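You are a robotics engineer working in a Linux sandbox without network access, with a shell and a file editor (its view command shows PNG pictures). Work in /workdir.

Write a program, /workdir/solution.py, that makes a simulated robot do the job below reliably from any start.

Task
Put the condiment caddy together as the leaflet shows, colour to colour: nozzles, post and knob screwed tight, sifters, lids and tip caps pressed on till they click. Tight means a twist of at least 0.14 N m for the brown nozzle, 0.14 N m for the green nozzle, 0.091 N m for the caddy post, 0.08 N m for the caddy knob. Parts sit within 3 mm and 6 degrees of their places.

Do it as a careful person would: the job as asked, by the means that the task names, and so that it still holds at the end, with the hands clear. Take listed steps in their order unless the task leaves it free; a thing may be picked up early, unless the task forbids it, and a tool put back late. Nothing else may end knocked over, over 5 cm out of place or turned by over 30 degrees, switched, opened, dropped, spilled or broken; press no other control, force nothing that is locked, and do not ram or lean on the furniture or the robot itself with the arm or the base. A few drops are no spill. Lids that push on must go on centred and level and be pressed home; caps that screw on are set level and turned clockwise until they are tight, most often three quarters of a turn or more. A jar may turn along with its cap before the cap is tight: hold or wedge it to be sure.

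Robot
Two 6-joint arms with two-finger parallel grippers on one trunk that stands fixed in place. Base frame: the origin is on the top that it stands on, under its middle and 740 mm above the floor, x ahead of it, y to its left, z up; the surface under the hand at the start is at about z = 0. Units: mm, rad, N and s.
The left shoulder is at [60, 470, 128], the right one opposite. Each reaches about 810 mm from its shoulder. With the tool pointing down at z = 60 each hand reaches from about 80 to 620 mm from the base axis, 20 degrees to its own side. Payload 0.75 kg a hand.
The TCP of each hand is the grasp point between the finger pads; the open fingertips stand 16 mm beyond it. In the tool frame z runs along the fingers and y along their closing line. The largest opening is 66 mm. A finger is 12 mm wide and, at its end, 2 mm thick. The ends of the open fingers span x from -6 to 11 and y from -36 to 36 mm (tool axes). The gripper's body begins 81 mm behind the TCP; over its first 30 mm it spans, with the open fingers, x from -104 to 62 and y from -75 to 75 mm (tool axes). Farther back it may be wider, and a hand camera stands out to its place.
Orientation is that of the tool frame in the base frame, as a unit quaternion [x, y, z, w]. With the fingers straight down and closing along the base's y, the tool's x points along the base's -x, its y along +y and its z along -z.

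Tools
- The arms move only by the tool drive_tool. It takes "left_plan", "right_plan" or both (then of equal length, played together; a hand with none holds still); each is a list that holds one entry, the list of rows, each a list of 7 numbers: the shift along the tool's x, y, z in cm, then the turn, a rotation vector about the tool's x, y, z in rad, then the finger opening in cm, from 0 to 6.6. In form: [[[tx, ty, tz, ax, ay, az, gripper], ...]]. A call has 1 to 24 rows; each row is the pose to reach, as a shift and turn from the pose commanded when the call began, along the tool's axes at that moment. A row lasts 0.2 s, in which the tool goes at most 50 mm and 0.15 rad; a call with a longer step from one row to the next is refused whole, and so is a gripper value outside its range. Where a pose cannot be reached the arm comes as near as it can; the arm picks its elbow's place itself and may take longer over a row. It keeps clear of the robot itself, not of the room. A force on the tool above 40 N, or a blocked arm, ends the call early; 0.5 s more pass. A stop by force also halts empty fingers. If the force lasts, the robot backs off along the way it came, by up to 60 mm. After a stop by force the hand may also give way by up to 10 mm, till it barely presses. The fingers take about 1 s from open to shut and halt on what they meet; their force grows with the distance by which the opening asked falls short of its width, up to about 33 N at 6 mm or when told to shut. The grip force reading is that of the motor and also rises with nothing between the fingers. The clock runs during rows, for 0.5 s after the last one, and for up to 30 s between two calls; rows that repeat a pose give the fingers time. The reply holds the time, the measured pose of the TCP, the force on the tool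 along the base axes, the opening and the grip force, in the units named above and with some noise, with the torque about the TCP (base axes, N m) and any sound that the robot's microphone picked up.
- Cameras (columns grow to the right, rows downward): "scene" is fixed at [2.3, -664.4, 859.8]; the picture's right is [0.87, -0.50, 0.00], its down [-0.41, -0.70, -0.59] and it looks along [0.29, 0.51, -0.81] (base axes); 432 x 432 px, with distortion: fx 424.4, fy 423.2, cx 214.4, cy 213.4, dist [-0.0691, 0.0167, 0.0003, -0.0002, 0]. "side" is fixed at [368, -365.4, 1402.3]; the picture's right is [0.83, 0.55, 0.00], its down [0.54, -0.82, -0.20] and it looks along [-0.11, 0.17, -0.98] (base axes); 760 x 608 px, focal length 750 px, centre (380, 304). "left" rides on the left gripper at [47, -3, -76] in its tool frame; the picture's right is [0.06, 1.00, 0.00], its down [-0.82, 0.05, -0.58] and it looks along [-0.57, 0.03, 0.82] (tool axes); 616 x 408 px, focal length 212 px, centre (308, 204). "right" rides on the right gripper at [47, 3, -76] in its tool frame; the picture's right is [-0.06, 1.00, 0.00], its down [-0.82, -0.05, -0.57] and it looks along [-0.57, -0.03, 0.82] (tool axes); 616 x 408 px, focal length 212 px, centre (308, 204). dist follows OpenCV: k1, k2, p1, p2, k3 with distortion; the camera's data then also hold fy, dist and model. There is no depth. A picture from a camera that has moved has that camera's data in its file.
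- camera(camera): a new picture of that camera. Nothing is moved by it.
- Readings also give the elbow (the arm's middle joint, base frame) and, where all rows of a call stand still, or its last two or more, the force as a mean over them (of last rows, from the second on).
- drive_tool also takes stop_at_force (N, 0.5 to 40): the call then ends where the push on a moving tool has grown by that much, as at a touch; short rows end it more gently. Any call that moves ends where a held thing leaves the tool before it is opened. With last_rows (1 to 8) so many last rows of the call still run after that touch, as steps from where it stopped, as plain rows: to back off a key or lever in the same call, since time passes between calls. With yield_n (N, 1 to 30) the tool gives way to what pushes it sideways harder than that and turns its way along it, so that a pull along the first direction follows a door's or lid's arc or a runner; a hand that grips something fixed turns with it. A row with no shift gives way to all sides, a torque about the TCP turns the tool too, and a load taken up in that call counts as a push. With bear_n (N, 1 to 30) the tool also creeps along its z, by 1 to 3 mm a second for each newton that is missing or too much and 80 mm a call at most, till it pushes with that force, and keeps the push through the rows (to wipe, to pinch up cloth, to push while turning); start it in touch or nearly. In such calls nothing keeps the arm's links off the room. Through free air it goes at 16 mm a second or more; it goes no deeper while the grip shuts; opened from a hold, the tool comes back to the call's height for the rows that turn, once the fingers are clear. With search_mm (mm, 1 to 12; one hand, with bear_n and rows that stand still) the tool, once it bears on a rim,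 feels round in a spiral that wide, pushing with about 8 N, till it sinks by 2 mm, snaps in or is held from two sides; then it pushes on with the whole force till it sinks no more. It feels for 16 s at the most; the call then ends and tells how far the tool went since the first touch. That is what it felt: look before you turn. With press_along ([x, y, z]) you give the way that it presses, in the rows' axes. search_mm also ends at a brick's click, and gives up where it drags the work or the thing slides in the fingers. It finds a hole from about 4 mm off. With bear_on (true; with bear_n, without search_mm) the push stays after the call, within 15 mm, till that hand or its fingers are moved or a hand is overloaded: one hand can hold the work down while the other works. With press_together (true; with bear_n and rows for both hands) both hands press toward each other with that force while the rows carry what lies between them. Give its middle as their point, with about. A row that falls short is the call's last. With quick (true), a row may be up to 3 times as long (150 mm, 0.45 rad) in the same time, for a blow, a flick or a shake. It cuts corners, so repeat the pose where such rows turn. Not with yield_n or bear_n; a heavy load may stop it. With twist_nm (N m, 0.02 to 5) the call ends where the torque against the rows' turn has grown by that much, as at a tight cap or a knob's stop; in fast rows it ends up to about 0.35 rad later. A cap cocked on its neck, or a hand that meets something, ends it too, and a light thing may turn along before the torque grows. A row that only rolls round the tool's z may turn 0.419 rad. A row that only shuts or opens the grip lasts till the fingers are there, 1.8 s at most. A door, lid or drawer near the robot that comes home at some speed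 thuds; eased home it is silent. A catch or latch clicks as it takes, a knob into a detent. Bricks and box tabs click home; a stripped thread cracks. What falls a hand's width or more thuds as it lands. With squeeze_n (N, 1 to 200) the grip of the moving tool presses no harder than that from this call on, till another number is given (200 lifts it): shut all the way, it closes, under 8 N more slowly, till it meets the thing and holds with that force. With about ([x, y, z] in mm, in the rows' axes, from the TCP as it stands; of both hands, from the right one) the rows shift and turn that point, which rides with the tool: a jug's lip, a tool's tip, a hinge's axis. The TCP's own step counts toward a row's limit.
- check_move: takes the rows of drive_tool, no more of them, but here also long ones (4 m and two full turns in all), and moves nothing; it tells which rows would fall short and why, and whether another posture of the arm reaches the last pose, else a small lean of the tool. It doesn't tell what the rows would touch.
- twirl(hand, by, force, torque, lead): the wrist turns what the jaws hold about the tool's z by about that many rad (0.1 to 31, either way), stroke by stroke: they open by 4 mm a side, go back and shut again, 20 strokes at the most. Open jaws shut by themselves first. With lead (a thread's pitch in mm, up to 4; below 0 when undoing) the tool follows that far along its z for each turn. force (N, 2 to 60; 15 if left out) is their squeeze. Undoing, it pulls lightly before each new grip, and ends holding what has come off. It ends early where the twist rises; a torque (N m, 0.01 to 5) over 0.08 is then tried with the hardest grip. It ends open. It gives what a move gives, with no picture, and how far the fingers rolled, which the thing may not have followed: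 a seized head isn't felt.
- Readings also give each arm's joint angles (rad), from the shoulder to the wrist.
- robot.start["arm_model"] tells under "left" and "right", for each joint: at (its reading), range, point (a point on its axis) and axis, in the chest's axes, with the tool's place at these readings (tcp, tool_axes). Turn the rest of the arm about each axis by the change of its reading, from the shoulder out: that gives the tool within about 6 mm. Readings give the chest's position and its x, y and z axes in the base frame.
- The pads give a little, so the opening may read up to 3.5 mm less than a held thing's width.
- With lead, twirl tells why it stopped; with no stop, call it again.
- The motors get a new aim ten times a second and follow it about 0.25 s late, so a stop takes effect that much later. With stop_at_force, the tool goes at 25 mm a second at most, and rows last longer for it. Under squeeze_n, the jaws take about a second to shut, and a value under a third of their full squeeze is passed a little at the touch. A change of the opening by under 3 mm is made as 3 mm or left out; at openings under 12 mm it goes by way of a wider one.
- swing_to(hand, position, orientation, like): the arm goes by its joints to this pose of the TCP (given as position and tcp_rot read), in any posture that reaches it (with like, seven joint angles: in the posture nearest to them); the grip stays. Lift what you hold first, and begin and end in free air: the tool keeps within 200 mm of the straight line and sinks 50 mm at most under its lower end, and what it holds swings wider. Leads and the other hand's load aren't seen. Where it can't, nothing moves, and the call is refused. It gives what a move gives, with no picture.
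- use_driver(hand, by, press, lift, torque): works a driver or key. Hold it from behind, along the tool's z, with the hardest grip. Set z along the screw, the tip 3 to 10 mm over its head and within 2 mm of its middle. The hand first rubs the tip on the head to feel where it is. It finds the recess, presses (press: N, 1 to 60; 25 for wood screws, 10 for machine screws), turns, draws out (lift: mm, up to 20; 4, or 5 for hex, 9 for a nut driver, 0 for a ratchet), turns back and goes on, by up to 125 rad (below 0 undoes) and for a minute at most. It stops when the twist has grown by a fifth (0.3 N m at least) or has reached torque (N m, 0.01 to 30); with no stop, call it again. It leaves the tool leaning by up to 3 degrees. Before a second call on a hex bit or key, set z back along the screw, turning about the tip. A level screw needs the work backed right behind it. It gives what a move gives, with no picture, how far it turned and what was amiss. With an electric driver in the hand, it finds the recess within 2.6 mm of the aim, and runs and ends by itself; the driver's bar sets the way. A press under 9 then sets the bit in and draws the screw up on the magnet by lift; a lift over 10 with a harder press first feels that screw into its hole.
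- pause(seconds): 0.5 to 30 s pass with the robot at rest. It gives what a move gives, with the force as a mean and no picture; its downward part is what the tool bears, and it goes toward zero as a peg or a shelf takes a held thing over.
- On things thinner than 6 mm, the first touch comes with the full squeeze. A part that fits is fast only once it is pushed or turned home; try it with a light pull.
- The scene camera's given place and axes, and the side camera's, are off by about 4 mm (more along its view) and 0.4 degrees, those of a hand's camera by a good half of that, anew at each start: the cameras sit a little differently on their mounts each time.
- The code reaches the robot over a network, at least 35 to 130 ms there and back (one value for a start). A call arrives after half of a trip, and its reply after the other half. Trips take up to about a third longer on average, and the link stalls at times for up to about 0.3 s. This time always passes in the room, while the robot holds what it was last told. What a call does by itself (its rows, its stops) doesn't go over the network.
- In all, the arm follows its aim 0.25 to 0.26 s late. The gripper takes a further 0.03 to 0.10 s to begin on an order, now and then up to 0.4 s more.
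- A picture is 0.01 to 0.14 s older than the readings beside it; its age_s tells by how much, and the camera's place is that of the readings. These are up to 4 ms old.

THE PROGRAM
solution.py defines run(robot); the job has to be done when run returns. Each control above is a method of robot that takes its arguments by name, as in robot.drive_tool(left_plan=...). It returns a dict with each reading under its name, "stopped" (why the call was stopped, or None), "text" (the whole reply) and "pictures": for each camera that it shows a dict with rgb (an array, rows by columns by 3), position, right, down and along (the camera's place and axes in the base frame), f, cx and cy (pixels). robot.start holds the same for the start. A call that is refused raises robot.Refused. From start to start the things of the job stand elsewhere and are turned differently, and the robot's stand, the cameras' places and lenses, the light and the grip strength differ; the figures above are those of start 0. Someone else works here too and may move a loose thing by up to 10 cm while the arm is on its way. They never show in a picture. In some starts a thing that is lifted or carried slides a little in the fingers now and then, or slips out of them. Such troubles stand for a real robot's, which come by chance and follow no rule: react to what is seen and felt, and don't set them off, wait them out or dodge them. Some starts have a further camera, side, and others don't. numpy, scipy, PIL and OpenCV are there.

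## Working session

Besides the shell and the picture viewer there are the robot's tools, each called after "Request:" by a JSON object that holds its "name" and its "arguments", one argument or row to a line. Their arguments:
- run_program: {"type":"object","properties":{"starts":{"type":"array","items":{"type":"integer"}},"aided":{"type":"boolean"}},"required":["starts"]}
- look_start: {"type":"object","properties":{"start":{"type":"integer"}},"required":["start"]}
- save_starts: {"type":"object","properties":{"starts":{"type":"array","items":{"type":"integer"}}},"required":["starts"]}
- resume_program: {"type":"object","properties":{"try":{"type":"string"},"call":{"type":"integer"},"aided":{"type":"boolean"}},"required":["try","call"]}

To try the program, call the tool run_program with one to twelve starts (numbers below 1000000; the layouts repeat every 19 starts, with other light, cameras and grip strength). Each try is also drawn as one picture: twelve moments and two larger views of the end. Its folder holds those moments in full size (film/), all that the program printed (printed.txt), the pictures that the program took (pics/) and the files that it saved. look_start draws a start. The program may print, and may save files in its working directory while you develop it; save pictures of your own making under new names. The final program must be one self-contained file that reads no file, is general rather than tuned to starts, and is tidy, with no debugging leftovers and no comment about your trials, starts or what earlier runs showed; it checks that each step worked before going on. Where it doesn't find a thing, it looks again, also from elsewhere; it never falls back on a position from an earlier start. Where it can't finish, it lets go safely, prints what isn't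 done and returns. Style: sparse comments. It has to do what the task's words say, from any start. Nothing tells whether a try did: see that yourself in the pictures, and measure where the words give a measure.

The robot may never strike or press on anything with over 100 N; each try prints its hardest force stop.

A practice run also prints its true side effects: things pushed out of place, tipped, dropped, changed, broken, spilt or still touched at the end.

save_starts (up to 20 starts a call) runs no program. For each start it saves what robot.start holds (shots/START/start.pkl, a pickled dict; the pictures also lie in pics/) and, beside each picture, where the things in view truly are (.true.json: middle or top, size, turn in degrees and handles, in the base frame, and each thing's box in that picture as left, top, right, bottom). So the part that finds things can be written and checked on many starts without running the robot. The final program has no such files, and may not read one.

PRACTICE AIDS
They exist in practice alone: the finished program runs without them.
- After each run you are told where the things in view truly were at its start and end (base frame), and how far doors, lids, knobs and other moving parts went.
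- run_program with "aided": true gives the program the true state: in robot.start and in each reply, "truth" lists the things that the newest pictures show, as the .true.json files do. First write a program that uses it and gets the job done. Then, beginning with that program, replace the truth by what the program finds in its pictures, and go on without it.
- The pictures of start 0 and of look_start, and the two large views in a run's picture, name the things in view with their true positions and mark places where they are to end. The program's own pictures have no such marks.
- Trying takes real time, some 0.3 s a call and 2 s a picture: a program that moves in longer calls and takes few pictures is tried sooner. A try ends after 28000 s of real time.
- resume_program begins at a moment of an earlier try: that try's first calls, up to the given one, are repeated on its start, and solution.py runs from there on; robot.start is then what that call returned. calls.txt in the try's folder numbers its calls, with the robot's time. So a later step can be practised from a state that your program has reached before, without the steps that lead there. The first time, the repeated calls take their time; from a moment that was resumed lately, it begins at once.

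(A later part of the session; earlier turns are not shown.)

```bash
cd /workdir && cat src/a_base.py src/b_vision.py
```

```text
"""Puts the condiment caddy together as its leaflet shows.

Units are mm, rad and N. The hand cameras track every thing by its outline; one Kalman
filter holds the things' poses together with the errors of the arms' readings.
"""
from collections import namedtuple
from contextlib import suppress
from functools import partial
from itertools import product

import cv2
import numpy as np
from scipy.spatial.transform import Rotation

EYE = np.eye(3)
UP = EYE[2]
DOWN = np.diag([-1.0, 1.0, -1.0])
TURN = 2 * np.pi


class Trouble(Exception):
    """A step did not work out and may be tried again."""


def rot(w):
    return cv2.Rodrigues(np.asarray(w, float))[0]


def rotvec(R):
    return Rotation.from_matrix(R).as_rotvec()


def norm(v):
    return np.linalg.norm(v, axis=-1)


def unit(v):
    return v / (norm(v)[..., None] + 1e-12)


def heading(a):
    return np.stack([np.cos(a), np.sin(a), 0 * a], -1)


def between(a, b):
    """The smallest rotation that takes direction a to direction b."""
    axis = np.cross(a, b)
    return rot(unit(axis) * np.arctan2(norm(axis), a @ b))


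def tool(yaw, lean=0.0):
    """Fingers down, turned by yaw and leaning about their closing line."""
    return rot(UP * yaw) @ rot([0, -lean, 0]) @ DOWN


# ---------------------------------------------------------------- the things

RINGS = ('red', 'brown', 'green', 'yellow', 'blue', 'grey')
RING_CENTRES = 60 * heading(np.arange(6) * TURN / 6)
DECK = 16.0
TRAY_HALF, TRAY_CORNER, TRAY_RIM, TRAY_FLOOR = np.array([118.0, 150.3]), 25.0, 11.1, 4.0

# Outlines as (radius, height), from the foot outward, up and inward.
PROFILES = {name: np.array(points, float) for name, points in {
    'shaker': [(0, 0), (20.7, 0), (20.7, 57.7), (13.5, 57.7), (13.5, 67.6), (11, 68), (11, 20)],
    'cruet': [(0, 0), (20.7, 0), (20.7, 84), (12.3, 97), (12.3, 109.3), (9, 110), (9, 60)],
    'sifter': [(0, 0), (20.7, 0), (20.7, 1.5), (17.7, 1.5), (17.7, 13.6), (0, 13.6)],
    'lid': [(0, 0), (21, 0), (21, 16.6), (18.2, 20), (0, 20)],
    'nozzle': [(0, 0), (16.8, 0), (16.8, 14.4), (5.4, 14.4), (2.9, 35), (0, 35)],
    'tip cap': [(6, 15), (6, 0), (9.2, 0), (9.2, 21), (7.8, 25), (0, 25)],
    'post': [(0, 0), (7.5, 0), (7.5, 155), (3, 155), (3, 167), (0, 167)],
    'knob': [(0, 0), (11.1, 0), (17.8, 13.8), (17.8, 25.6), (11.1, 32.7), (0, 32.7)],
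    'socket': [(12, 0), (12, 35), (9.5, 35), (9.5, 0)],
    'caddy': [(0, 0), (91.8, 0), (91.8, 15.6), (0, 15.6)],
    'stud': [(2.8, 15.6), (2.8, 28), (0, 28)],
    'ring': [(26, 15.6), (26, 32), (22.9, 32), (22.9, 15.6)],
}.items()}

# Ranges of hue (degrees), saturation and value against the trays' white.
COLOURS = {
    'red': ((-14, 13), (0.3, 2), (0.2, 2)),
    'brown': ((14, 31), (0.22, 2), (0.12, 0.76)),
    'wood': ((29, 41), (0.28, 2), (0.35, 2)),
    'yellow': ((42, 62), (0.4, 2), (0.35, 2)),
    'green': ((75, 160), (0.2, 2), (0.12, 2)),
    'blue': ((200, 245), (0.2, 2), (0.15, 2)),
    'grey': ((-99, 399), (-1, 0.17), (0.25, 0.82)),
    'steel': ((-99, 399), (-1, 0.3), (0.2, 2)),
    'white': ((-99, 399), (-1, 0.15), (0.62, 2)),
}

# One finger's outline in the tool frame, its y counted from the pad's face.
FINGER = np.array([(16, 21.2, -24), (8.76, 0.06, 16.76), (-1.23, -0.17, 16.23), (-16.7, 4.25, -24)])


def likeness(rgb, colour):
    """How well white-balanced pixels match a colour, from 0 to 1."""
    hsv = cv2.cvtColor(np.ascontiguousarray(rgb, np.float32), cv2.COLOR_RGB2HSV)
    hsv[..., 0] = (hsv[..., 0] + 60) % 360 - 60
    if colour == 'grey':
        hsv[..., 2] -= 4 * np.clip(rgb[..., 2] - rgb[..., 0] - 0.01, 0, 0.05) * (hsv[..., 2] > 0.6)
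    out = 1.0
    for i, ((lo, hi), soft) in enumerate(zip(COLOURS[colour], (4, 0.1, 0.14))):
        out = out * np.clip(0.5 + np.minimum(hsv[..., i] - lo, hi - hsv[..., i]) / soft, 0, 1)
    return out


def turned_edges(profile, eye, step):
    """Points on the edges of a solid of revolution that face an eye.

    Gives places, tangents, outward directions and whether the outline runs there.
    """
    r, z = profile.T
    sides = np.diff(profile, axis=0)
    normals = unit(sides[:, ::-1] * [1, -1])
    out = []
    for j in np.flatnonzero(r[1:-1] > 0) + 1:
        count = int(np.clip(TURN * r[j] / step, 8, 70))
        e = heading(np.arange(count) * TURN / count)
        X = r[j] * e + z[j] * UP
        n1, n2 = (n[0] * e + n[1] * UP for n in normals[j - 1:j + 1])
        f1, f2 = (((eye - X) * n).sum(1) > 0 for n in (n1, n2))
        out.append([a[f1 | f2] for a in (X, np.cross(UP, e), unit(n1 + n2), f1 ^ f2)])
    for j in np.flatnonzero(sides[:, 1] > 0):
        cos = (r[j] + sides[j, 0] / sides[j, 1] * (eye[2] - z[j])) / (norm(eye[:2]) + 1e-9)
        count = min(int(sides[j, 1] / step), 24)
        if abs(cos) < 1 and count:
            t = (np.arange(count)[:, None] + 0.5) / count
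            for sign in (-1, 1):
                e = heading(np.arctan2(eye[1], eye[0]) + sign * np.arccos(cos))
                along = sides[j, 0] * e + sides[j, 1] * UP
                out.append([r[j] * e + z[j] * UP + t * along, unit(along) + 0 * t, e + 0 * t, t[:, 0] > 0])
    return [np.concatenate(a) for a in zip(*out)]


def line_edges(corners, outward, step):
    """The same for straight edges."""
    out = []
    for (a, b), n in zip(corners, outward):
        count = max(int(norm(b - a) / step), 2)
        t = (np.arange(count)[:, None] + 0.5) / count
        out.append([a + t * (b - a), unit(b - a) + 0 * t, n + 0 * t, t[:, 0] > 0])
    return [np.concatenate(a) for a in zip(*out)]


def cuts(profile, X, eye):
    """Which of the lines from points X to the eye cut a solid of revolution."""
    d = eye - X
    (r0, z0), (r1, z1) = profile[:-1].T[:, :, None], profile[1:].T[:, :, None]
    z1 = np.where(z1 == z0, z0 + 0.02, z1)
    slope = (r1 - r0) / (z1 - z0)
    u, v = r0 + slope * (X[:, 2] - z0), slope * d[:, 2]
    a = (d[:, :2] ** 2).sum(1) - v * v
    b = (X[:, :2] * d[:, :2]).sum(1) - u * v
    square = b * b - a * ((X[:, :2] ** 2).sum(1) - u * u)
    root = np.sqrt(np.maximum(square, 0))
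    t = np.array([-b - root, -b + root]) / np.where(a == 0, 1e-9, a)
    h = X[:, 2] + t * d[:, 2]
    return ((square > 0) & (t > 0) & (t < 1) & ((h - z0) * (h - z1) <= 0)).any((0, 1))


class Thing:
    """A rigid thing; its pose is in the base frame, or in the tool frame while it is held."""

    def __init__(self, kind, colour, p=None, R=EYE):
        self.kind, self.colour, self.R = kind, colour, R
        self.p = None if p is None else np.array(p, float)
        self.name = f'{colour} {kind}' if colour in RINGS else kind
        self.hand = self.slot = self.support = None
        self.seated = False
        self.pieces = [(PROFILES[kind], np.zeros(3), colour)] if kind in PROFILES else []
        self.radius, self.height = PROFILES[kind].max(0) if self.pieces else (norm(TRAY_HALF), TRAY_RIM)
        if kind == 'caddy':
            self.pieces.append((PROFILES['stud'], np.zeros(3), 'steel'))
            self.pieces += [(PROFILES['ring'], c, name) for c, name in zip(RING_CENTRES, RINGS)]
            self.height = 32.0
        self.extent = np.hypot(self.radius, self.height / 2)

    def pose(self):
        if self.hand is None:
            return self.p, self.R
        p, R = self.hand.pose()
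        return p + R @ self.p, R @ self.R

    def middle(self):
        p, R = self.pose()
        return p + R[:, 2] * self.height / 2

    def edges(self, eye, step):
        """Edge points in the thing's own frame, each with its colour."""
        if self.kind == 'tray':
            ends = [(s * TRAY_HALF[i] * EYE[i] + TRAY_RIM * UP, (TRAY_HALF[1 - i] - TRAY_CORNER) * EYE[1 - i], s * EYE[i])
                    for i in (0, 1) for s in (-1, 1)]
            groups = [(line_edges([(m - h, m + h) for m, h, _ in ends], [e[2] for e in ends], 2 * step), 0, 'white')]
        elif self.kind == 'fingers':
            fingers = self.hand.finger_outlines()
            groups = [(line_edges([f[i:i + 2] for f in fingers for i in range(3)],
                                  [n for s in (-1, 1) for n in (EYE[0], UP, -s * EYE[1])], step), 0, None)]
        else:
            groups = [(turned_edges(shape, eye - at, step), at, colour) for shape, at, colour in self.pieces]
        rows = [(X + at, T, N, outline, np.full(len(X), colour, object)) for (X, T, N, outline), at, colour in groups]
        return [np.concatenate(a) for a in zip(*rows)]

    def hides(self, X, eye, colours=None, pose=None):
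        """Which points lie behind this thing, or behind a piece of it that has their colour."""
        p, R = pose or self.pose()
        line = unit(X - eye)
        offset = p + R[:, 2] * self.height / 2 - eye
        near = norm(offset - (line @ offset)[:, None] * line) < self.extent
        out = np.zeros(len(X), bool)
        for shape, at, colour in self.pieces:
            mine = near if colours is None else near & (colours == colour)
            if mine.any():
                out[mine] |= cuts(shape, (X[mine] - p) @ R - at, (eye - p) @ R - at)
        return out


# ---------------------------------------------------------------- the arms' geometry

AXES = EYE[[2, 1, 1, 0, 1, 0]]
LINKS = np.array([(0, 0, 0), (59.55, 0, 300), (300, 0, 0), (0, 0, 0), (0, 0, 0), (199.7, 0, 0)])
FLANGE = np.array([(0, 0, 1.0), (0, 1, 0), (-1, 0, 0)])
RANGES = np.array([(-3.05, -1.815, 0.035, -3.05, -1.83, -3.05), (3.05, 1.22, 3.107, 3.05, 2.199, 3.05)])


def forward(q):
    """The tool's pose and the joints' axes and places, from the shoulder."""
    p, R, axes, places = np.zeros(3), EYE, [], []
    for axis, link, angle in zip(AXES, LINKS, q - np.eye(6)[2] * np.pi / 2):
        axes.append(R @ axis)
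        places.append(p)
        R = R @ rot(axis * angle)
        p = p + R @ link
    return p, R @ FLANGE, np.array(axes), np.array(places)


def inverse(p, R):
    """Joint angles for a pose, with the elbow up; the arm is stretched if it is too far."""
    wrist = p - LINKS[5, 0] * R[:, 2]
    upper, lower, kink = norm(LINKS[1]), LINKS[2, 0], np.arctan2(LINKS[1, 0], LINKS[1, 2])
    bend = np.arccos(np.clip((wrist @ wrist - upper ** 2 - lower ** 2) / (2 * upper * lower), -1, 1))
    q1 = np.arctan2(wrist[1], wrist[0])
    q2 = np.arctan2(norm(wrist[:2]), wrist[2]) - np.arctan2(lower * np.sin(bend), upper + lower * np.cos(bend)) - kink
    q3 = bend + kink
    W = (rot(UP * q1) @ rot([0, q2 + q3 - np.pi / 2, 0])).T @ R @ FLANGE.T
    return np.array([q1, q2, q3, np.arctan2(W[1, 0], -W[2, 0]), np.arccos(np.clip(W[0, 0], -1, 1)),
                     np.arctan2(W[0, 1], W[0, 2])])


# ---------------------------------------------------------------- seeing

class Picture:
    """A hand camera's picture, with the joint readings that belong to it."""

    def __init__(self, arm, data):
        self.arm, self.f = arm, data['f']
        self.centre = np.array([data['cx'], data['cy']]) - 0.5
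        place, axes = camera_pose(data)
        R = axes @ arm.mount[1].T
        self.q = inverse(place - R @ arm.mount[0] - arm.shoulder, R)
        self.rgb = cv2.GaussianBlur(data['rgb'].astype(np.float32), (0, 0), 0.6)
        self.size = np.array(self.rgb.shape[1::-1])
        self.shift = np.zeros(6)
        self.fingers = arm.finger_outlines()
        self.mask()
        self.balance()

    def mask(self):
        """Marks where the fingers leave the view free."""
        self.free = np.ones(self.rgb.shape[:2], np.uint8)
        place, axes = self.arm.camera_in_tool()
        for sign, finger in zip((-1, 1), self.fingers):
            uv = self.pixels((finger - place) @ axes)
            far = [uv[3] + 3 * (uv[3] - uv[2]), (self.centre[0] + sign * 2000, 2000), uv[0] + (sign * 400, 10)]
            cv2.fillPoly(self.free, [np.vstack([uv, far]).round().astype(np.int32)], 0)
        self.free = cv2.erode(self.free, np.ones((7, 7)))

    def balance(self):
        """Scales the colours so that the trays are white and of value 1."""
        rgb = self.rgb[::3, ::3][self.free[::3, ::3] > 0] + 1
        pale = rgb[rgb.min(1) > 0.8 * rgb.max(1)]
        pale = pale[pale.min(1) > 0.8 * np.percentile(rgb.max(1), 70)]
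        if len(pale) > 500 and len(self.arm.casts) < 5:
            pale = pale[pale[:, 2] >= np.median(pale[:, 2])]
            self.arm.casts.append(np.median(pale / pale.mean(1, keepdims=True), 0))
        cast = np.median(self.arm.casts, 0) if self.arm.casts else np.ones(3)
        level = np.percentile((rgb / cast).max(1), 88)
        self.plain = (self.rgb / (cast * level)).astype(np.float32)

    def pose(self):
        p, R = self.arm.pose(self.q)
        place, axes = self.arm.camera_in_tool()
        return p + R @ place + self.shift[:3], rot(self.shift[3:]) @ R @ axes

    def pixels(self, local):
        return self.f * local[..., :2] / np.maximum(local[..., 2:], 1) + self.centre

    def project(self, X):
        eye, axes = self.pose()
        return self.pixels((X - eye) @ axes)

    def shows(self, uv):
        return sample(self.free, uv, cv2.INTER_NEAREST) > 0


def camera_pose(data):
    u, _, v = np.linalg.svd(np.array([data['right'], data['down'], data['along']], float).T)
    return np.array(data['position'], float), u @ v


def sample(image, uv, how=cv2.INTER_LINEAR, outside=0.0):
    grid = np.ascontiguousarray(uv, np.float32)
    out = cv2.remap(image, grid.reshape(-1, 1 if grid.ndim < 3 else grid.shape[-2], 2), None, how, borderValue=outside)
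    return out.reshape(grid.shape[:-1] + image.shape[2:])


class Edges:
    """The edges that a picture shows near those expected of a thing at a pose."""

    def __init__(self, pic, thing, p, R, others, spread):
        eye, axes = pic.pose()
        step = 3.2 * max(norm(p + R[:, 2] * thing.height / 2 - eye), 70) / pic.f
        X, T, N, outline, colours = thing.edges((eye - p) @ R, step)
        X, T, N = p + X @ R.T, T @ R.T, N @ R.T
        local = (X - eye) @ axes
        uv = pic.pixels(local)
        keep = (local[:, 2] > 25) & (uv > 4).all(1) & (uv < pic.size - 5).all(1)
        solids = [(thing, (p, R))] + [(other, other.pose()) for other in others]
        if thing.kind != 'fingers':
            keep &= pic.shows(uv)
            for solid, pose in solids:
                if keep.any():
                    keep[keep] = ~solid.hides((X + 0.25 * N)[keep], eye, pose=pose)
        X, T, N, outline, colours, local, uv = (a[keep] for a in (X, T, N, outline, colours, local, uv))
        self.count, self.uv, self.outline = len(X), uv, outline
        if self.count < 10:
            return
        across = np.cross(T, X - eye)
        across *= np.sign((across * N).sum(1) + 1e-9)[:, None]
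        # An outline before a ground of its own colour shows no better than an inner edge.
        behind = X + 1.5 * unit(across) + 250 * unit(X - eye)
        for solid, pose in solids:
            if any(colour in colours for _, _, colour in solid.pieces):
                outline &= ~solid.hides(behind, eye, colours, pose)
        normal = (across @ axes)[:, :2]
        across *= (pic.f / local[:, 2] / (norm(normal) + 1e-9))[:, None]
        normal = unit(normal)
        self.J = np.c_[across, np.cross(X - p, across)]
        self.spread = np.sqrt(((self.J @ spread) * self.J).sum(1).max())
        reach = np.clip(np.ceil(2.5 * self.spread), 3, 16)
        s = np.arange(-reach - 2.5, reach + 2.6, 0.5)
        line = uv[:, None] + normal[:, None] * s[:, None]
        rgb = sum(sample(pic.plain, line + k * normal[:, None, ::-1] * [1, -1], cv2.INTER_CUBIC) for k in (-1, 0, 1)) / 3
        r, g, b = np.moveaxis(rgb[:, 5:-3] - rgb[:, 3:-5], 2, 0)
        slope = np.sqrt(((r + g + b) / 3) ** 2 + (r - g) ** 2 + ((r + g) / 2 - b) ** 2)
        before, mid, after = slope[:, :-2], slope[:, 1:-1], slope[:, 2:]
        weight = (mid >= before) * (mid > after) * mid ** 2 / (mid ** 2 + 0.03 ** 2)
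        favour = 0.6 + 0.4 * mid / (mid + 0.08)
        for colour in set(colours) - {None}:
            mine = colours == colour
            like = likeness(rgb[mine], colour)
            weight[mine] *= np.where(outline[mine, None], 0.15 + 0.85 * np.maximum(like[:, :-10], like[:, 2:-8]), 0.7)
            favour[mine] *= np.where(outline[mine, None], 1 - 0.5 * like[:, 9:-1], 1)
        place = s[5:-5] + 0.25 * np.clip((after - before) / np.maximum(2 * mid - before - after, 1e-9), -1, 1)
        best = np.argsort(-weight * favour, 1)[:, :int(2 + reach // 3)]
        self.place, self.weight, self.favour = (np.take_along_axis(a, best, 1) for a in (place, weight * favour, favour))

    def match(self, shifts, blur):
        miss = (shifts @ self.J.T)[..., None] - self.place
        return self.weight / (1 + 0.5 * (miss / blur) ** 2) ** 2

    def settle(self, shift, prior, origin, blurs):
        """Pulls a pose shift onto the edges; gives it with the edges' information on it."""
        for blur in blurs:
            fit = self.match(shift, blur)
            pick = fit.argmax(1)[:, None]
            w, place = np.take_along_axis(fit, pick, 1)[:, 0], np.take_along_axis(self.place, pick, 1)[:, 0]
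            w = w / (0.6 + blur ** 2)
            info, pull = self.J.T @ (self.J * w[:, None]), self.J.T @ (w * place)
            shift = origin + prior @ np.linalg.solve(np.eye(6) + info @ prior, pull - info @ origin)
        return shift, info, pull

    def search(self, prior):
        """The best shift among many that are drawn from the prior."""
        size, axes = np.linalg.eigh(prior)
        draws = DRAWS[:60 if self.spread < 1.5 else None]
        shifts = (draws * np.sqrt(np.maximum(size, 0))) @ axes.T
        blur = max(0.9, self.spread / 4)
        scores = self.match(shifts, blur).max(2).sum(1) - 0.5 * (draws ** 2).sum(1)
        inverse_prior = np.linalg.inv(prior + 1e-9 * np.eye(6))
        tries = [self.settle(shifts[i], prior, np.zeros(6), np.geomspace(blur, 0.6, 6))[0]
                 for i in np.argsort(-scores)[:3 if self.spread < 1.5 else 8]]
        return max(tries, key=lambda x: self.match(x, 0.6).max(1).sum() - 0.5 * x @ inverse_prior @ x)

    def quality(self, shift):
        """How much of the outline is there, and on how many points that rests. Inner edges count where they show."""
        match = (self.match(shift, 0.9) / self.favour).max(1)
        evidence = np.where(self.outline, 1, 0.1 + 0.3 * match).sum()
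        return match @ np.where(self.outline, 1, 0.4) / evidence, evidence


DRAWS = np.random.default_rng(1).normal(size=(900, 6)) * np.linspace(0, 1.3, 900)[:, None] ** 0.25


def spread(xy, z, tilt, yaw=1e-4):
    return np.diag(np.square([xy, xy, z, tilt, tilt, yaw]))


class World:
    """The filter. Its state: 18 errors for each arm, 6 for the picture in work, 6 for each thing."""

    ARM = np.diag(np.square([0.05] * 6 + [6] * 3 + [0.006] * 3 + [2.5] * 3 + [0.006] * 3))
    PICTURE = slice(36, 42)

    def __init__(self, arms):
        self.arms, self.things = arms, []
        self.P = np.zeros((42, 42))
        self.P[:18, :18] = self.P[18:36, 18:36] = self.ARM

    def save(self):
        return self.P.copy(), [arm.errors.copy() for arm in self.arms], [(t, t.p, t.R) for t in self.things]

    def restore(self, saved):
        P, errors, poses = saved
        self.P[:len(P), :len(P)] = P
        for arm, values in zip(self.arms, errors):
            arm.errors = values
        self.things = [thing for thing, _, _ in poses]
        for thing, p, R in poses:
            thing.p, thing.R = p, R

    def forget(self, slot, cov):
        self.P[slot] = 0
        self.P[:, slot] = 0
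        self.P[slot, slot] = cov

    def put(self, thing, p, R, cov, hand=None):
        """Starts tracking a thing anew at a pose."""
        if thing.slot is None:
            thing.slot = slice(len(self.P), len(self.P) + 6)
            self.P = np.pad(self.P, (0, 6))
        if thing not in self.things:
            self.things.append(thing)
        thing.p, thing.R, thing.hand = np.array(p, float), R, hand
        self.forget(thing.slot, cov)

    def mount(self, thing, base, offset, cov):
        """Starts tracking a thing that stands on another, at an offset in that one's frame."""
        self.put(thing, base.p + base.R @ offset, base.R, cov)
        A = carry(thing.p - base.p)
        self.P[thing.slot] = A @ self.P[base.slot]
        self.P[:, thing.slot] = self.P[:, base.slot] @ A.T
        self.P[thing.slot, thing.slot] += cov
        thing.support = base

    def lose(self, thing):
        if thing in self.things:
            self.things.remove(thing)
        thing.hand = thing.support = None
        thing.seated = False

    def borne(self, base):
        """A thing and all that stands on it."""
        return [base] + [t for child in self.things if child.support is base for t in self.borne(child)]

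    def stir(self, base, cov):
        """Allows for a thing having moved, together with what it bears."""
        A = np.zeros((len(self.P), 6))
        for thing in self.borne(base):
            A[thing.slot] = carry(thing.p - base.p)
        self.P += A @ cov @ A.T

    def gain(self, pic, thing, p):
        """How the state moves a thing at p against a picture's camera."""
        arm = pic.arm
        tip, R = arm.pose(pic.q)
        eye = pic.pose()[0]
        G = np.zeros((6, len(self.P)))

        def rigid(axes, pivot):
            return np.block([[axes, np.cross(axes.T, p - pivot).T], [0 * EYE, axes]])

        G[:, arm.slot.start + 12:arm.slot.stop] = -rigid(R, eye)
        if thing.hand is None:
            axes, places = arm.joints(pic.q)
            G[:, arm.slot.start:arm.slot.start + 6] = -np.c_[np.cross(axes, p - places), axes].T
            G[:, arm.slot.start + 6:arm.slot.start + 12] = -rigid(EYE, arm.shoulder)
            G[:, self.PICTURE] = -rigid(EYE, eye)
        if thing.slot:
            G[:, thing.slot] = np.eye(6) if thing.hand is None else np.kron(np.eye(2), R)
        return G

    def update(self, pic, G, info, pull):
        PG = self.P @ G.T
        K = PG @ np.linalg.inv(np.eye(len(G)) + info @ G @ PG)
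        step = K @ pull
        self.P -= K @ info @ PG.T
        self.P = (self.P + self.P.T) / 2
        pic.shift += step[self.PICTURE]
        for arm in self.arms:
            arm.errors += step[arm.slot]
        for thing in self.things:
            thing.p, thing.R = thing.p + step[thing.slot][:3], rot(step[thing.slot][3:]) @ thing.R

    def pose_in(self, pic, thing):
        """A thing's pose; one in the camera's own hand keeps its place against that camera."""
        if thing.hand is not pic.arm:
            return thing.pose()
        eye, axes = pic.pose()
        place, mount = pic.arm.camera_in_tool()
        R = axes @ mount.T
        return eye + R @ (thing.p - place), R @ thing.R

    def fit(self, pic, thing, p, R, prior):
        """Fits a thing to a picture: quality, number of edge points, shift, information and pull."""
        others = [t for t in self.things if t is not thing and t.pieces]
        edges = Edges(pic, thing, p, R, others, prior)
        if edges.count < 10:
            return None
        first = edges.search(prior)
        edges = Edges(pic, thing, p + first[:3], rot(first[3:]) @ R, others, 0 * prior)
        if edges.count < 10:
            return None
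        shift, info, pull = edges.settle(np.zeros(6), prior, -first, (0.9, 0.7, 0.6, 0.6))
        floor = np.linalg.inv(np.eye(6) + info @ spread(0.12, 0.2, 0.12 / thing.extent, 0.12 / thing.extent))
        return *edges.quality(shift), first + shift, floor @ info, floor @ (pull + info @ first)

    def track(self, pic, thing):
        """Updates the state from one thing; gives how well it was seen, or None if it is not in view."""
        p, R = self.pose_in(pic, thing)
        G = self.gain(pic, thing, p)
        fit = self.fit(pic, thing, p, R, G @ self.P @ G.T)
        if fit is None:
            return None
        quality, count, _, info, pull = fit
        if quality > 0.42 + 1.5 / count:
            self.update(pic, G, info, pull)
        return quality if count >= 12 else None

    def begin(self, pic):
        pic.shift[:] = 0
        self.forget(self.PICTURE, spread(0.35, 0.35, 0.0018, 0.0018))

    def observe(self, pic):
        """Tracks all things in a picture, the large ones first."""
        self.begin(pic)
        things = [t for t in self.things if not t.hand]
        things.sort(key=lambda t: (t.kind != 'caddy', t.kind != 'tray', np.trace(self.P[t.slot, t.slot])))
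        return {thing: self.track(pic, thing) for thing in things}


def carry(lever):
    """How a small rigid motion shows at a point that is a lever away."""
    return np.block([[EYE, np.cross(EYE, lever).T], [0 * EYE, EYE]])
```

```bash
cd /workdir && cat src/c_arm.py src/d_find.py
```

```text
# ---------------------------------------------------------------- moving

FRICTION = np.array([5, 10, 9.5, 4, 3, 6]) / 1000
STIFFNESS = np.array([50, 260, 180, 40, 80, 8]) * 1000.0
REACH = 597.0


class Arm:
    """One arm, moved by true poses; it makes up for the errors of its readings and for friction."""

    def __init__(self, robot, side):
        self.robot, self.side = robot, side
        self.sign = 1 if side == 'left' else -1
        self.shoulder = np.array([60.0, 470 * self.sign, 128])
        self.slot = slice(0, 18) if side == 'left' else slice(18, 36)
        self.errors = np.zeros(18)
        self.casts = []
        self.held = None
        self.wall = -600.0
        self.sounds, self.drags = [], [0.05]
        self.opening = 66.0
        self.read(robot.start)
        p, R = forward(self.q)[:2]
        place, axes = camera_pose(robot.start['pictures'][side])
        self.mount = (place - self.shoulder - p) @ R, R.T @ axes
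        self.aim = self.q.copy()
        # For each joint: the lead of the command over the reading at rest, and its half play.
        self.play = np.c_[np.zeros(6), FRICTION]
        self.doubt = np.array([np.diag([0.008 ** 2, (0.3 * d) ** 2]) for d in FRICTION])

    def read(self, reply):
        self.reply = reply
        R = Rotation.from_quat(reply[self.side + '_tcp_rot']).as_matrix()
        self.q = inverse(np.array(reply[self.side + '_position']) - self.shoulder, R)
        self.width = reply[self.side + '_gripper_width']
        self.force = np.array(reply.get(self.side + '_mean force', reply[self.side + '_force']))
        self.twist = reply[self.side + '_wrist_torque'][2]
        self.sounds += [text for text in reply['text'].splitlines() if text.startswith('heard')]

    def pose(self, q=None):
        p, R = forward((self.q if q is None else q) + self.errors[:6])[:2]
        base = rot(self.errors[9:12])
        return self.shoulder + self.errors[6:9] + base @ p, base @ R

    def joints(self, q):
        axes, places = forward(q + self.errors[:6])[2:]
        base = rot(self.errors[9:12])
        return axes @ base.T, self.shoulder + self.errors[6:9] + places @ base.T

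    def camera_in_tool(self):
        return self.mount[0] + self.errors[12:15], rot(self.errors[15:]) @ self.mount[1]

    def finger_outlines(self):
        return [(FINGER + [0, self.width / 2, 0]) * [1, sign, 1] for sign in (-1, 1)]

    def solve(self, p, R):
        """The readings at which the tool truly has a pose."""
        base = rot(self.errors[9:12])
        return inverse((p - self.shoulder - self.errors[6:9]) @ base, base.T @ R) - self.errors[:6]

    def reaches(self, q, slack=0.0):
        """Whether readings lie within the joints' ranges, clear of a straight elbow or wrist and of the wall."""
        bend, wrist = q[2] + min(self.errors[2], 0), q[4] + min(self.errors[4], 0)
        inside = np.minimum(q - RANGES[0], RANGES[1] - q).min()
        elbow = self.shoulder[1] + (LINKS[1] @ [np.cos(q[1]), 0, np.sin(q[1])]) * np.sin(q[0])
        return bool(min(inside - 0.05, (bend - 0.42) / 3, wrist - 0.25, (elbow - self.wall - 110) / 200) > -slack)

    def spare(self, p):
        """How much farther than some places the arm reaches with its fingers down."""
        return REACH - norm(p + LINKS[5, 0] * UP - self.shoulder - self.errors[6:9])

    def nearest(self, p, R):
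        """A pose's place, drawn toward the shoulder or away from it till the arm reaches it."""
        out = (p - self.shoulder) * [1, 1, 0]
        for shift in np.arange(0, 200, 4.0) * np.sign(300 - norm(out)):
            if self.reaches(self.solve(p + shift * unit(out), R)):
                return p + shift * unit(out)
        return None

    def route(self, poses, speed=30.0, start=None):
        """Readings along straight lines through poses, a row apart."""
        p0, R0 = start or self.pose()
        q0 = self.solve(p0, R0)
        out = []
        for p, R in poses:
            q = self.solve(p, R)
            # The roll is split off so that the wrist goes the way that its range allows.
            roll = q[5] - q0[5] - (q[0] - q0[0])
            rest = rotvec(R @ (R0 @ rot(UP * roll)).T)
            count = int(max(norm(p - p0) / speed, (abs(roll) + norm(rest)) / 0.125, abs(q - q0)[:3].max() / 0.15)) + 1
            for t in np.arange(1, count + 1) / count:
                out.append(self.solve(p0 + t * (p - p0), rot(t * rest) @ R0 @ rot(UP * t * roll)))
            p0, R0, q0 = p, R, q
        return np.array(out)

    def send(self, aims, **options):
        """Commands a list of joint aims, in as few calls as the rows' limits allow."""
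        poses = [forward(self.aim)[:2]]
        steps = []
        for last, aim in zip([self.aim] + list(aims), aims):
            p, R = forward(aim)[:2]
            turn = max(norm(rotvec(R.T @ poses[-1][1])), abs(aim - last)[5] - abs(aim - last)[0])
            count = int(max(norm(p - poses[-1][0]) / 47, turn / (0.143 if (aim - last)[:5].any() else 0.41))) + 1
            steps += [last + (aim - last) * (k + 1) / count for k in range(count)]
            poses += [forward(q)[:2] for q in steps[-count:]]
        for first in range(0, len(steps), 24):
            p0, R0 = poses[first]
            rows = [[*((p - p0) @ R0 / 10).tolist(), *rotvec(R0.T @ R).tolist(), self.opening / 10]
                    for p, R in poses[first + 1:first + 25]]
            self.read(self.robot.drive_tool(**{self.side + '_plan': [rows]}, **options))
            self.aim = steps[first + len(rows) - 1]
            if self.reply['stopped']:
                self.rebase()
                return False
        return True

    def rebase(self):
        """The commanded pose is not known exactly after a stop."""
        self.aim = self.q + self.play[:, 0]
        self.doubt[:, 0, 0] += 0.008 ** 2

    def leads(self, route):
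        """Aims for a route, each joint led through its play; and the way that each joint went last."""
        aim, last, ways, aims = self.aim, self.q, np.zeros(6), []
        for q in route:
            moving = abs(q - last) > [0.0008, 0.0008, 0.001, 0.0015, 0.0015, 0.004]
            ways = np.where(moving, np.sign(q - last), ways)
            aim = np.where(moving, q + self.play[:, 0] + ways * self.play[:, 1], aim)
            last = np.where(moving, q, last)
            aims.append(aim)
        return aims, ways

    def learn(self, before, ways):
        """Learns each joint's play from where it came to rest in free air."""
        travel = abs(self.q - before)
        for i in np.flatnonzero(ways):
            self.doubt[i] += np.diag([(0.004 * travel.max()) ** 2 + 0.0003 ** 2, 0.0001 ** 2])
            h = np.array([1, ways[i]])
            k = self.doubt[i] @ h / (h @ self.doubt[i] @ h + 0.0015 ** 2)
            self.play[i] += k * (self.aim[i] - self.q[i] - h @ self.play[i])
            self.doubt[i] -= np.outer(k, h @ self.doubt[i])
        self.play[:, 1] = np.clip(self.play[:, 1], 0.3 * FRICTION, 3 * FRICTION)

    def move(self, poses, speed=30.0, within=None):
        """Goes through poses in free air, and corrects the last one till it is within some mm."""
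        p, R = poses[-1]
        for _ in range(5):
            route = self.route(poses, speed)
            if len(route) > 1 and abs(route[-1] - route[-2]).max() > 0.02:
                route = np.insert(route, -1, 0.8 * route[-1] + 0.2 * route[-2], 0)
            before = self.q
            aims, ways = self.leads(route)
            if not self.send(aims):
                raise Trouble(f'the {self.side} arm was stopped: {self.reply["stopped"]}')
            self.learn(before, ways)
            at, turned = self.pose()
            if within is None or (norm(at - p) < within and norm(rotvec(turned.T @ R)) < 0.012 * within):
                return
            poses = [(p, R)]

    def springs(self, force):
        """The lead of the joints' aims with which the tool pushes with a force."""
        axes, places = self.joints(self.q)
        return np.cross(axes, self.pose()[0] - places) @ force / STIFFNESS

    def relax(self):
        self.send([self.q + self.play[:, 0]] * 2)

    def push(self, force):
        """Bears down with a force on what the tool has met."""
        rest, lead = np.r_[(self.q + self.play[:, 0])[:5], self.aim[5]], 0.9 * force
        for _ in range(4):
            if abs(self.force[2] - force) < 1.5 + force / 40:
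                break
            if not self.send([rest + self.springs(-lead * UP)] * 3):
                break
            lead = np.clip(lead + 0.9 * (force - self.force[2]), 0, force + 10)

    def roll(self, angle, pace=0.4, **options):
        """Turns the last joint alone, clockwise from above; tells whether it went all the way."""
        count = int(abs(angle) / pace - 1e-6) + 1
        return self.send(self.aim + np.outer(np.arange(1, count + 1) * angle / count, np.eye(6)[5]), **options)

    def mean_twist(self):
        first = self.twist
        self.send([self.aim])
        return (first + self.twist) / 2

    def clicked(self):
        return any(word in sound for sound in self.sounds for word in ('snap', 'click'))

    def grip(self, opening):
        self.opening = float(np.clip(opening, 0, 66))
        self.send([self.aim] * 2)

    def snap(self):
        pic = Picture(self, self.robot.camera(camera=self.side)['pictures'][self.side])
        self.q = pic.q
        return pic


# ---------------------------------------------------------------- finding

def ground(x0, x1, y0, y1, z, step):
    x, y = np.meshgrid(np.arange(x0, x1, step), np.arange(y0, y1, step), indexing='ij')
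    return np.dstack([x, y, 0 * x + z])


def band(distance, lo, hi):
    inside = (distance >= lo) & (distance <= hi)
    return inside / inside.sum()


def correlate(image, kernel):
    return cv2.filter2D(image.astype(np.float32), -1, kernel.astype(np.float32), borderType=cv2.BORDER_CONSTANT)


def find_caddy(world, pic, caddy):
    """Finds the caddy by its coloured rings, even if the camera's pose is far off."""
    grid = ground(60, 600, -400, 400, 30, 2.0)
    uv = pic.project(grid)
    rgb, shown = sample(pic.plain, uv), pic.shows(uv)
    r = norm(ground(-44, 45, -44, 45, 0, 2.0))
    rings = [i for i, name in enumerate(RINGS) if name not in ('brown', 'grey')]
    maps = []
    for i in rings:
        like = likeness(rgb, RINGS[i]) * shown
        maps.append(np.max([correlate(like, band(r, 21 * k, 26 * k) - band(r, 0, 11 * k) - band(r, 33 * k, 38 * k))
                            for k in (0.87, 1, 1.13)], 0))
    wide = [cv2.dilate(np.clip(m, 0, 0.6), np.ones((7, 7))) + m / 20 for m in maps]
    best = (0,)
    for yaw in np.arange(0, TURN, 0.08):
        for k in (0.87, 1, 1.13):
            cells = (k * RING_CENTRES[rings] @ rot(UP * yaw).T / 2)[:, :2].round().astype(int)
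            total = sum(np.roll(m, -c, (0, 1)) for m, c in zip(wide, cells))
            if total.max() > best[0]:
                best = total.max(), yaw, np.array(np.unravel_index(total.argmax(), total.shape)), cells
    if best[0] < 1.6:
        return False
    _, yaw, middle, cells = best
    marks = []
    for i, m, (a, b) in zip(rings, maps, np.maximum(middle + cells - 5, 0)):
        window = m[a:a + 11, b:b + 11]
        if window.size and window.max() > 0.3:
            marks.append((RING_CENTRES[i] + 30 * UP, uv[a:a + 11, b:b + 11].reshape(-1, 2)[window.argmax()]))
    if len(marks) < 3:
        return False
    saved = world.save()
    known = caddy in world.things
    if known:
        world.stir(caddy, spread(1e-3, 1e-3, 1e-5))
    else:
        world.put(caddy, grid[tuple(middle)] * [1, 1, 0], rot(UP * yaw), spread(60, 0.05, 3e-4, 0.3))
    world.begin(pic)
    for noise in (12, 5, 2):
        J, miss = [], []
        for local, seen in marks:
            X = caddy.p + caddy.R @ local
            J.append(np.transpose(pic.project(X + EYE) - pic.project(X)) @ carry(X - caddy.p)[:3] / noise)
            miss.append((seen - pic.project(X)) / noise)
        J = np.vstack(J)
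        world.update(pic, world.gain(pic, caddy, caddy.p), J.T @ J, J.T @ np.concatenate(miss))
    if (world.track(pic, caddy) or 0) > 0.55:
        return True
    world.restore(saved)
    return False


def find_tray(pics, sign):
    """The pose of a tray on one side: a white oblong on a top that isn't white."""
    grid = ground(-100, 760, -800, 800, 9, 4.0)
    total, seen = 0, 0
    for pic in pics:
        uv = pic.project(grid)
        rgb = sample(pic.plain, uv)
        shown = pic.shows(uv) & (norm(grid - pic.pose()[0]) < 640) & (rgb.max(2) > 0.25)
        total = total + shown * (2 * likeness(rgb, 'white') - 1)
        seen = seen + shown
    white = total / np.maximum(seen, 1)
    best = 0.42, None
    for yaw in np.arange(-TURN / 4, TURN / 4, TURN / 72):
        d = tray_distance(ground(-208, 209, -208, 209, 0, 4.0) @ rot(UP * yaw))
        scores = correlate(white, (band(d, -14, 0) - band(d, 0, 14) + band(d, -999, 0)) / 3)
        scores[(sign * grid[..., 1] < 0) | (grid[..., 0] > 480)] = 0
        if scores.max() > best[0]:
            best = scores.max(), (grid.reshape(-1, 3)[scores.argmax()] * [1, 1, 0], rot(UP * yaw))
    return best[1]


def tray_distance(local):
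    """Signed distance to a tray's outline, for points in its frame."""
    d = abs(local[..., :2]) - TRAY_HALF + TRAY_CORNER
    return norm(np.maximum(d, 0)) + np.minimum(d.max(-1), 0) - TRAY_CORNER


def floor_at(world, X):
    """The height of what a loose thing would lie on."""
    z = np.zeros(X.shape[:-1])
    for thing in world.things:
        if thing.kind == 'tray':
            z = np.where(tray_distance((X - thing.p) @ thing.R) < 0, TRAY_FLOOR, z)
        elif thing.kind == 'caddy':
            z = np.where(norm((X - thing.p)[..., :2]) < thing.radius, DECK, z)
    return z


def unexplained(world, pic, colour):
    """A picture's likeness to a colour, and where it shows neither fingers nor a known part."""
    free = pic.free.copy()
    e = heading(np.arange(20) * TURN / 20)
    eye, axes = pic.pose()
    for thing in world.things:
        p, R = thing.pose()
        for shape, at, tint in thing.pieces:
            if (thing.kind != 'caddy' or tint == colour or tint == 'steel') and (p - eye) @ axes[:, 2] > 10:
                circles = [pic.project(p + (at + (r + 0.7) * e + z * UP) @ R.T).clip(-3000, 3000) for r, z in shape if r > 0]
                for pair in zip(circles, circles[1:]):
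                    cv2.fillConvexPoly(free, cv2.convexHull(np.vstack(pair).round().astype(np.int32)), 0)
    return likeness(pic.plain, colour), free


def postures(thing, fallen):
    """The ways in which a thing may rest: its axes and its middle's height."""
    out = [(EYE, thing.height / 2)]
    if thing.kind in ('tip cap', 'shaker', 'cruet', 'post') and (fallen or thing.kind == 'tip cap'):
        count = 12 if thing.kind == 'tip cap' else 24
        out += [(rot(UP * a) @ rot([0, TURN / 4, 0]), thing.radius) for a in np.arange(count) * TURN / count]
    return out


def outline_scores(pics, maps, thing, R, middles):
    """How well a thing's outline parts its colour from other colours, at many places."""
    total, count = np.zeros(len(middles)), np.zeros(len(middles))
    blocks = np.unique((middles[:, :2] // 48).astype(int), axis=0, return_inverse=True)[1].ravel()
    for block in range(blocks.max() + 1):
        mine = blocks == block
        feet = middles[mine] - R[:, 2] * thing.height / 2
        for pic, (like, free) in zip(pics, maps):
            if norm(pic.pose()[0] - feet.mean(0)) > 480 or not pic.shows(pic.project(middles[mine])).any():
                continue
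            eye = (pic.pose()[0] - feet.mean(0)) @ R
            X, T, N, outline, _ = thing.edges(eye, thing.extent / 4)
            across = unit(np.cross(T, X - eye))
            across *= np.sign((across * N).sum(1))[:, None]
            far = X + 3 * across
            keep = outline & ~cuts(thing.pieces[0][0], far + 300 * unit(far - eye), eye)
            inner, outer = (pic.project(feet[:, None] + (X + k * across)[keep] @ R.T) for k in (-2.5, 3))
            known, beside = (sample(free, uv, cv2.INTER_NEAREST) for uv in (inner, outer))
            weight = 1 / (keep.sum() + 1)
            contrast = np.minimum(norm(sample(pic.plain, inner) - sample(pic.plain, outer)) / 0.25, 1)
            inside = sample(like, inner)
            step = inside * contrast if thing.colour in ('steel', 'wood') else inside - sample(like, outer)
            total[mine] += weight * (known * np.where(beside, (step + inside * contrast) / 2, 0.4 * inside)).sum(1)
            count[mine] += weight * known.sum(1)
    return total / (count + 0.5)


def holes(pics, thing, p, R):
    """How spotted the top of a thing is."""
    X = p + (np.vstack([r * heading(np.arange(24) * TURN / 24) for r in (4, 7, 9, 11)]) + thing.height * UP) @ R.T
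    marks = []
    for pic in pics:
        uv = pic.project(X)
        if pic.shows(uv).all():
            value = sample(pic.plain, uv).max(1)
            marks.append(1 - np.percentile(value, 6) / np.percentile(value, 60))
    return np.median(marks) if marks else 0.15


def candidates(world, pics, thing, grid, fallen=False):
    """Where a thing may be, as (score, p, R), the best first."""
    maps = [unexplained(world, pic, thing.colour) for pic in pics]
    peaks, kept = [], {}
    for R, lift in postures(thing, fallen):
        if lift not in kept:
            middles = grid + lift * UP
            core = 0.6 * min(thing.radius, lift) * np.vstack([EYE, -EYE[:2]])
            total, count = 0, 0.3
            for pic, (like, free) in zip(pics, maps):
                uv = pic.project(middles[:, None] + core)
                known = sample(free, uv, cv2.INTER_NEAREST) * (norm(middles - pic.pose()[0]) < 480)[:, None]
                total, count = total + (known * sample(like, uv)).mean(1), count + known.mean(1)
            kept[lift] = middles[total / count > (0.2 if thing.colour == 'steel' else 0.4)]
        middles = kept[lift]
        scores = outline_scores(pics, maps, thing, R, middles) if len(middles) else np.zeros(1)
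        for _ in range(3):
            i = scores.argmax()
            if scores[i] > 0.15:
                peaks.append((scores[i], middles[i] - R[:, 2] * thing.height / 2, R))
                scores[norm(middles - middles[i]) < thing.radius] = 0
    peaks.sort(key=lambda peak: -peak[0])
    out = []
    for score, p, R in peaks[:3 if len(kept) == 1 else 7]:
        if score < 0.6 * peaks[0][0]:
            break
        prior = spread(2.0, 0.4, 0.002, 0.15 if R[2, 2] < 0.5 else 1e-4)
        fits = [fit for fit in (world.fit(pic, thing, p, R, prior) for pic in pics) if fit]
        quality = sum(fit[0] * fit[1] for fit in fits) / (sum(fit[1] for fit in fits) + 10)
        score = 0.6 * quality + 0.4 * score
        if thing.kind in ('lid', 'sifter'):
            spotted = np.clip((holes(pics, thing, p, R) - 0.08) / 0.14, 0, 1)
            score -= 0.25 * (spotted if thing.kind == 'lid' else 1 - spotted)
        out.append((score, p, R))
    return sorted(out, key=lambda c: -c[0])
```

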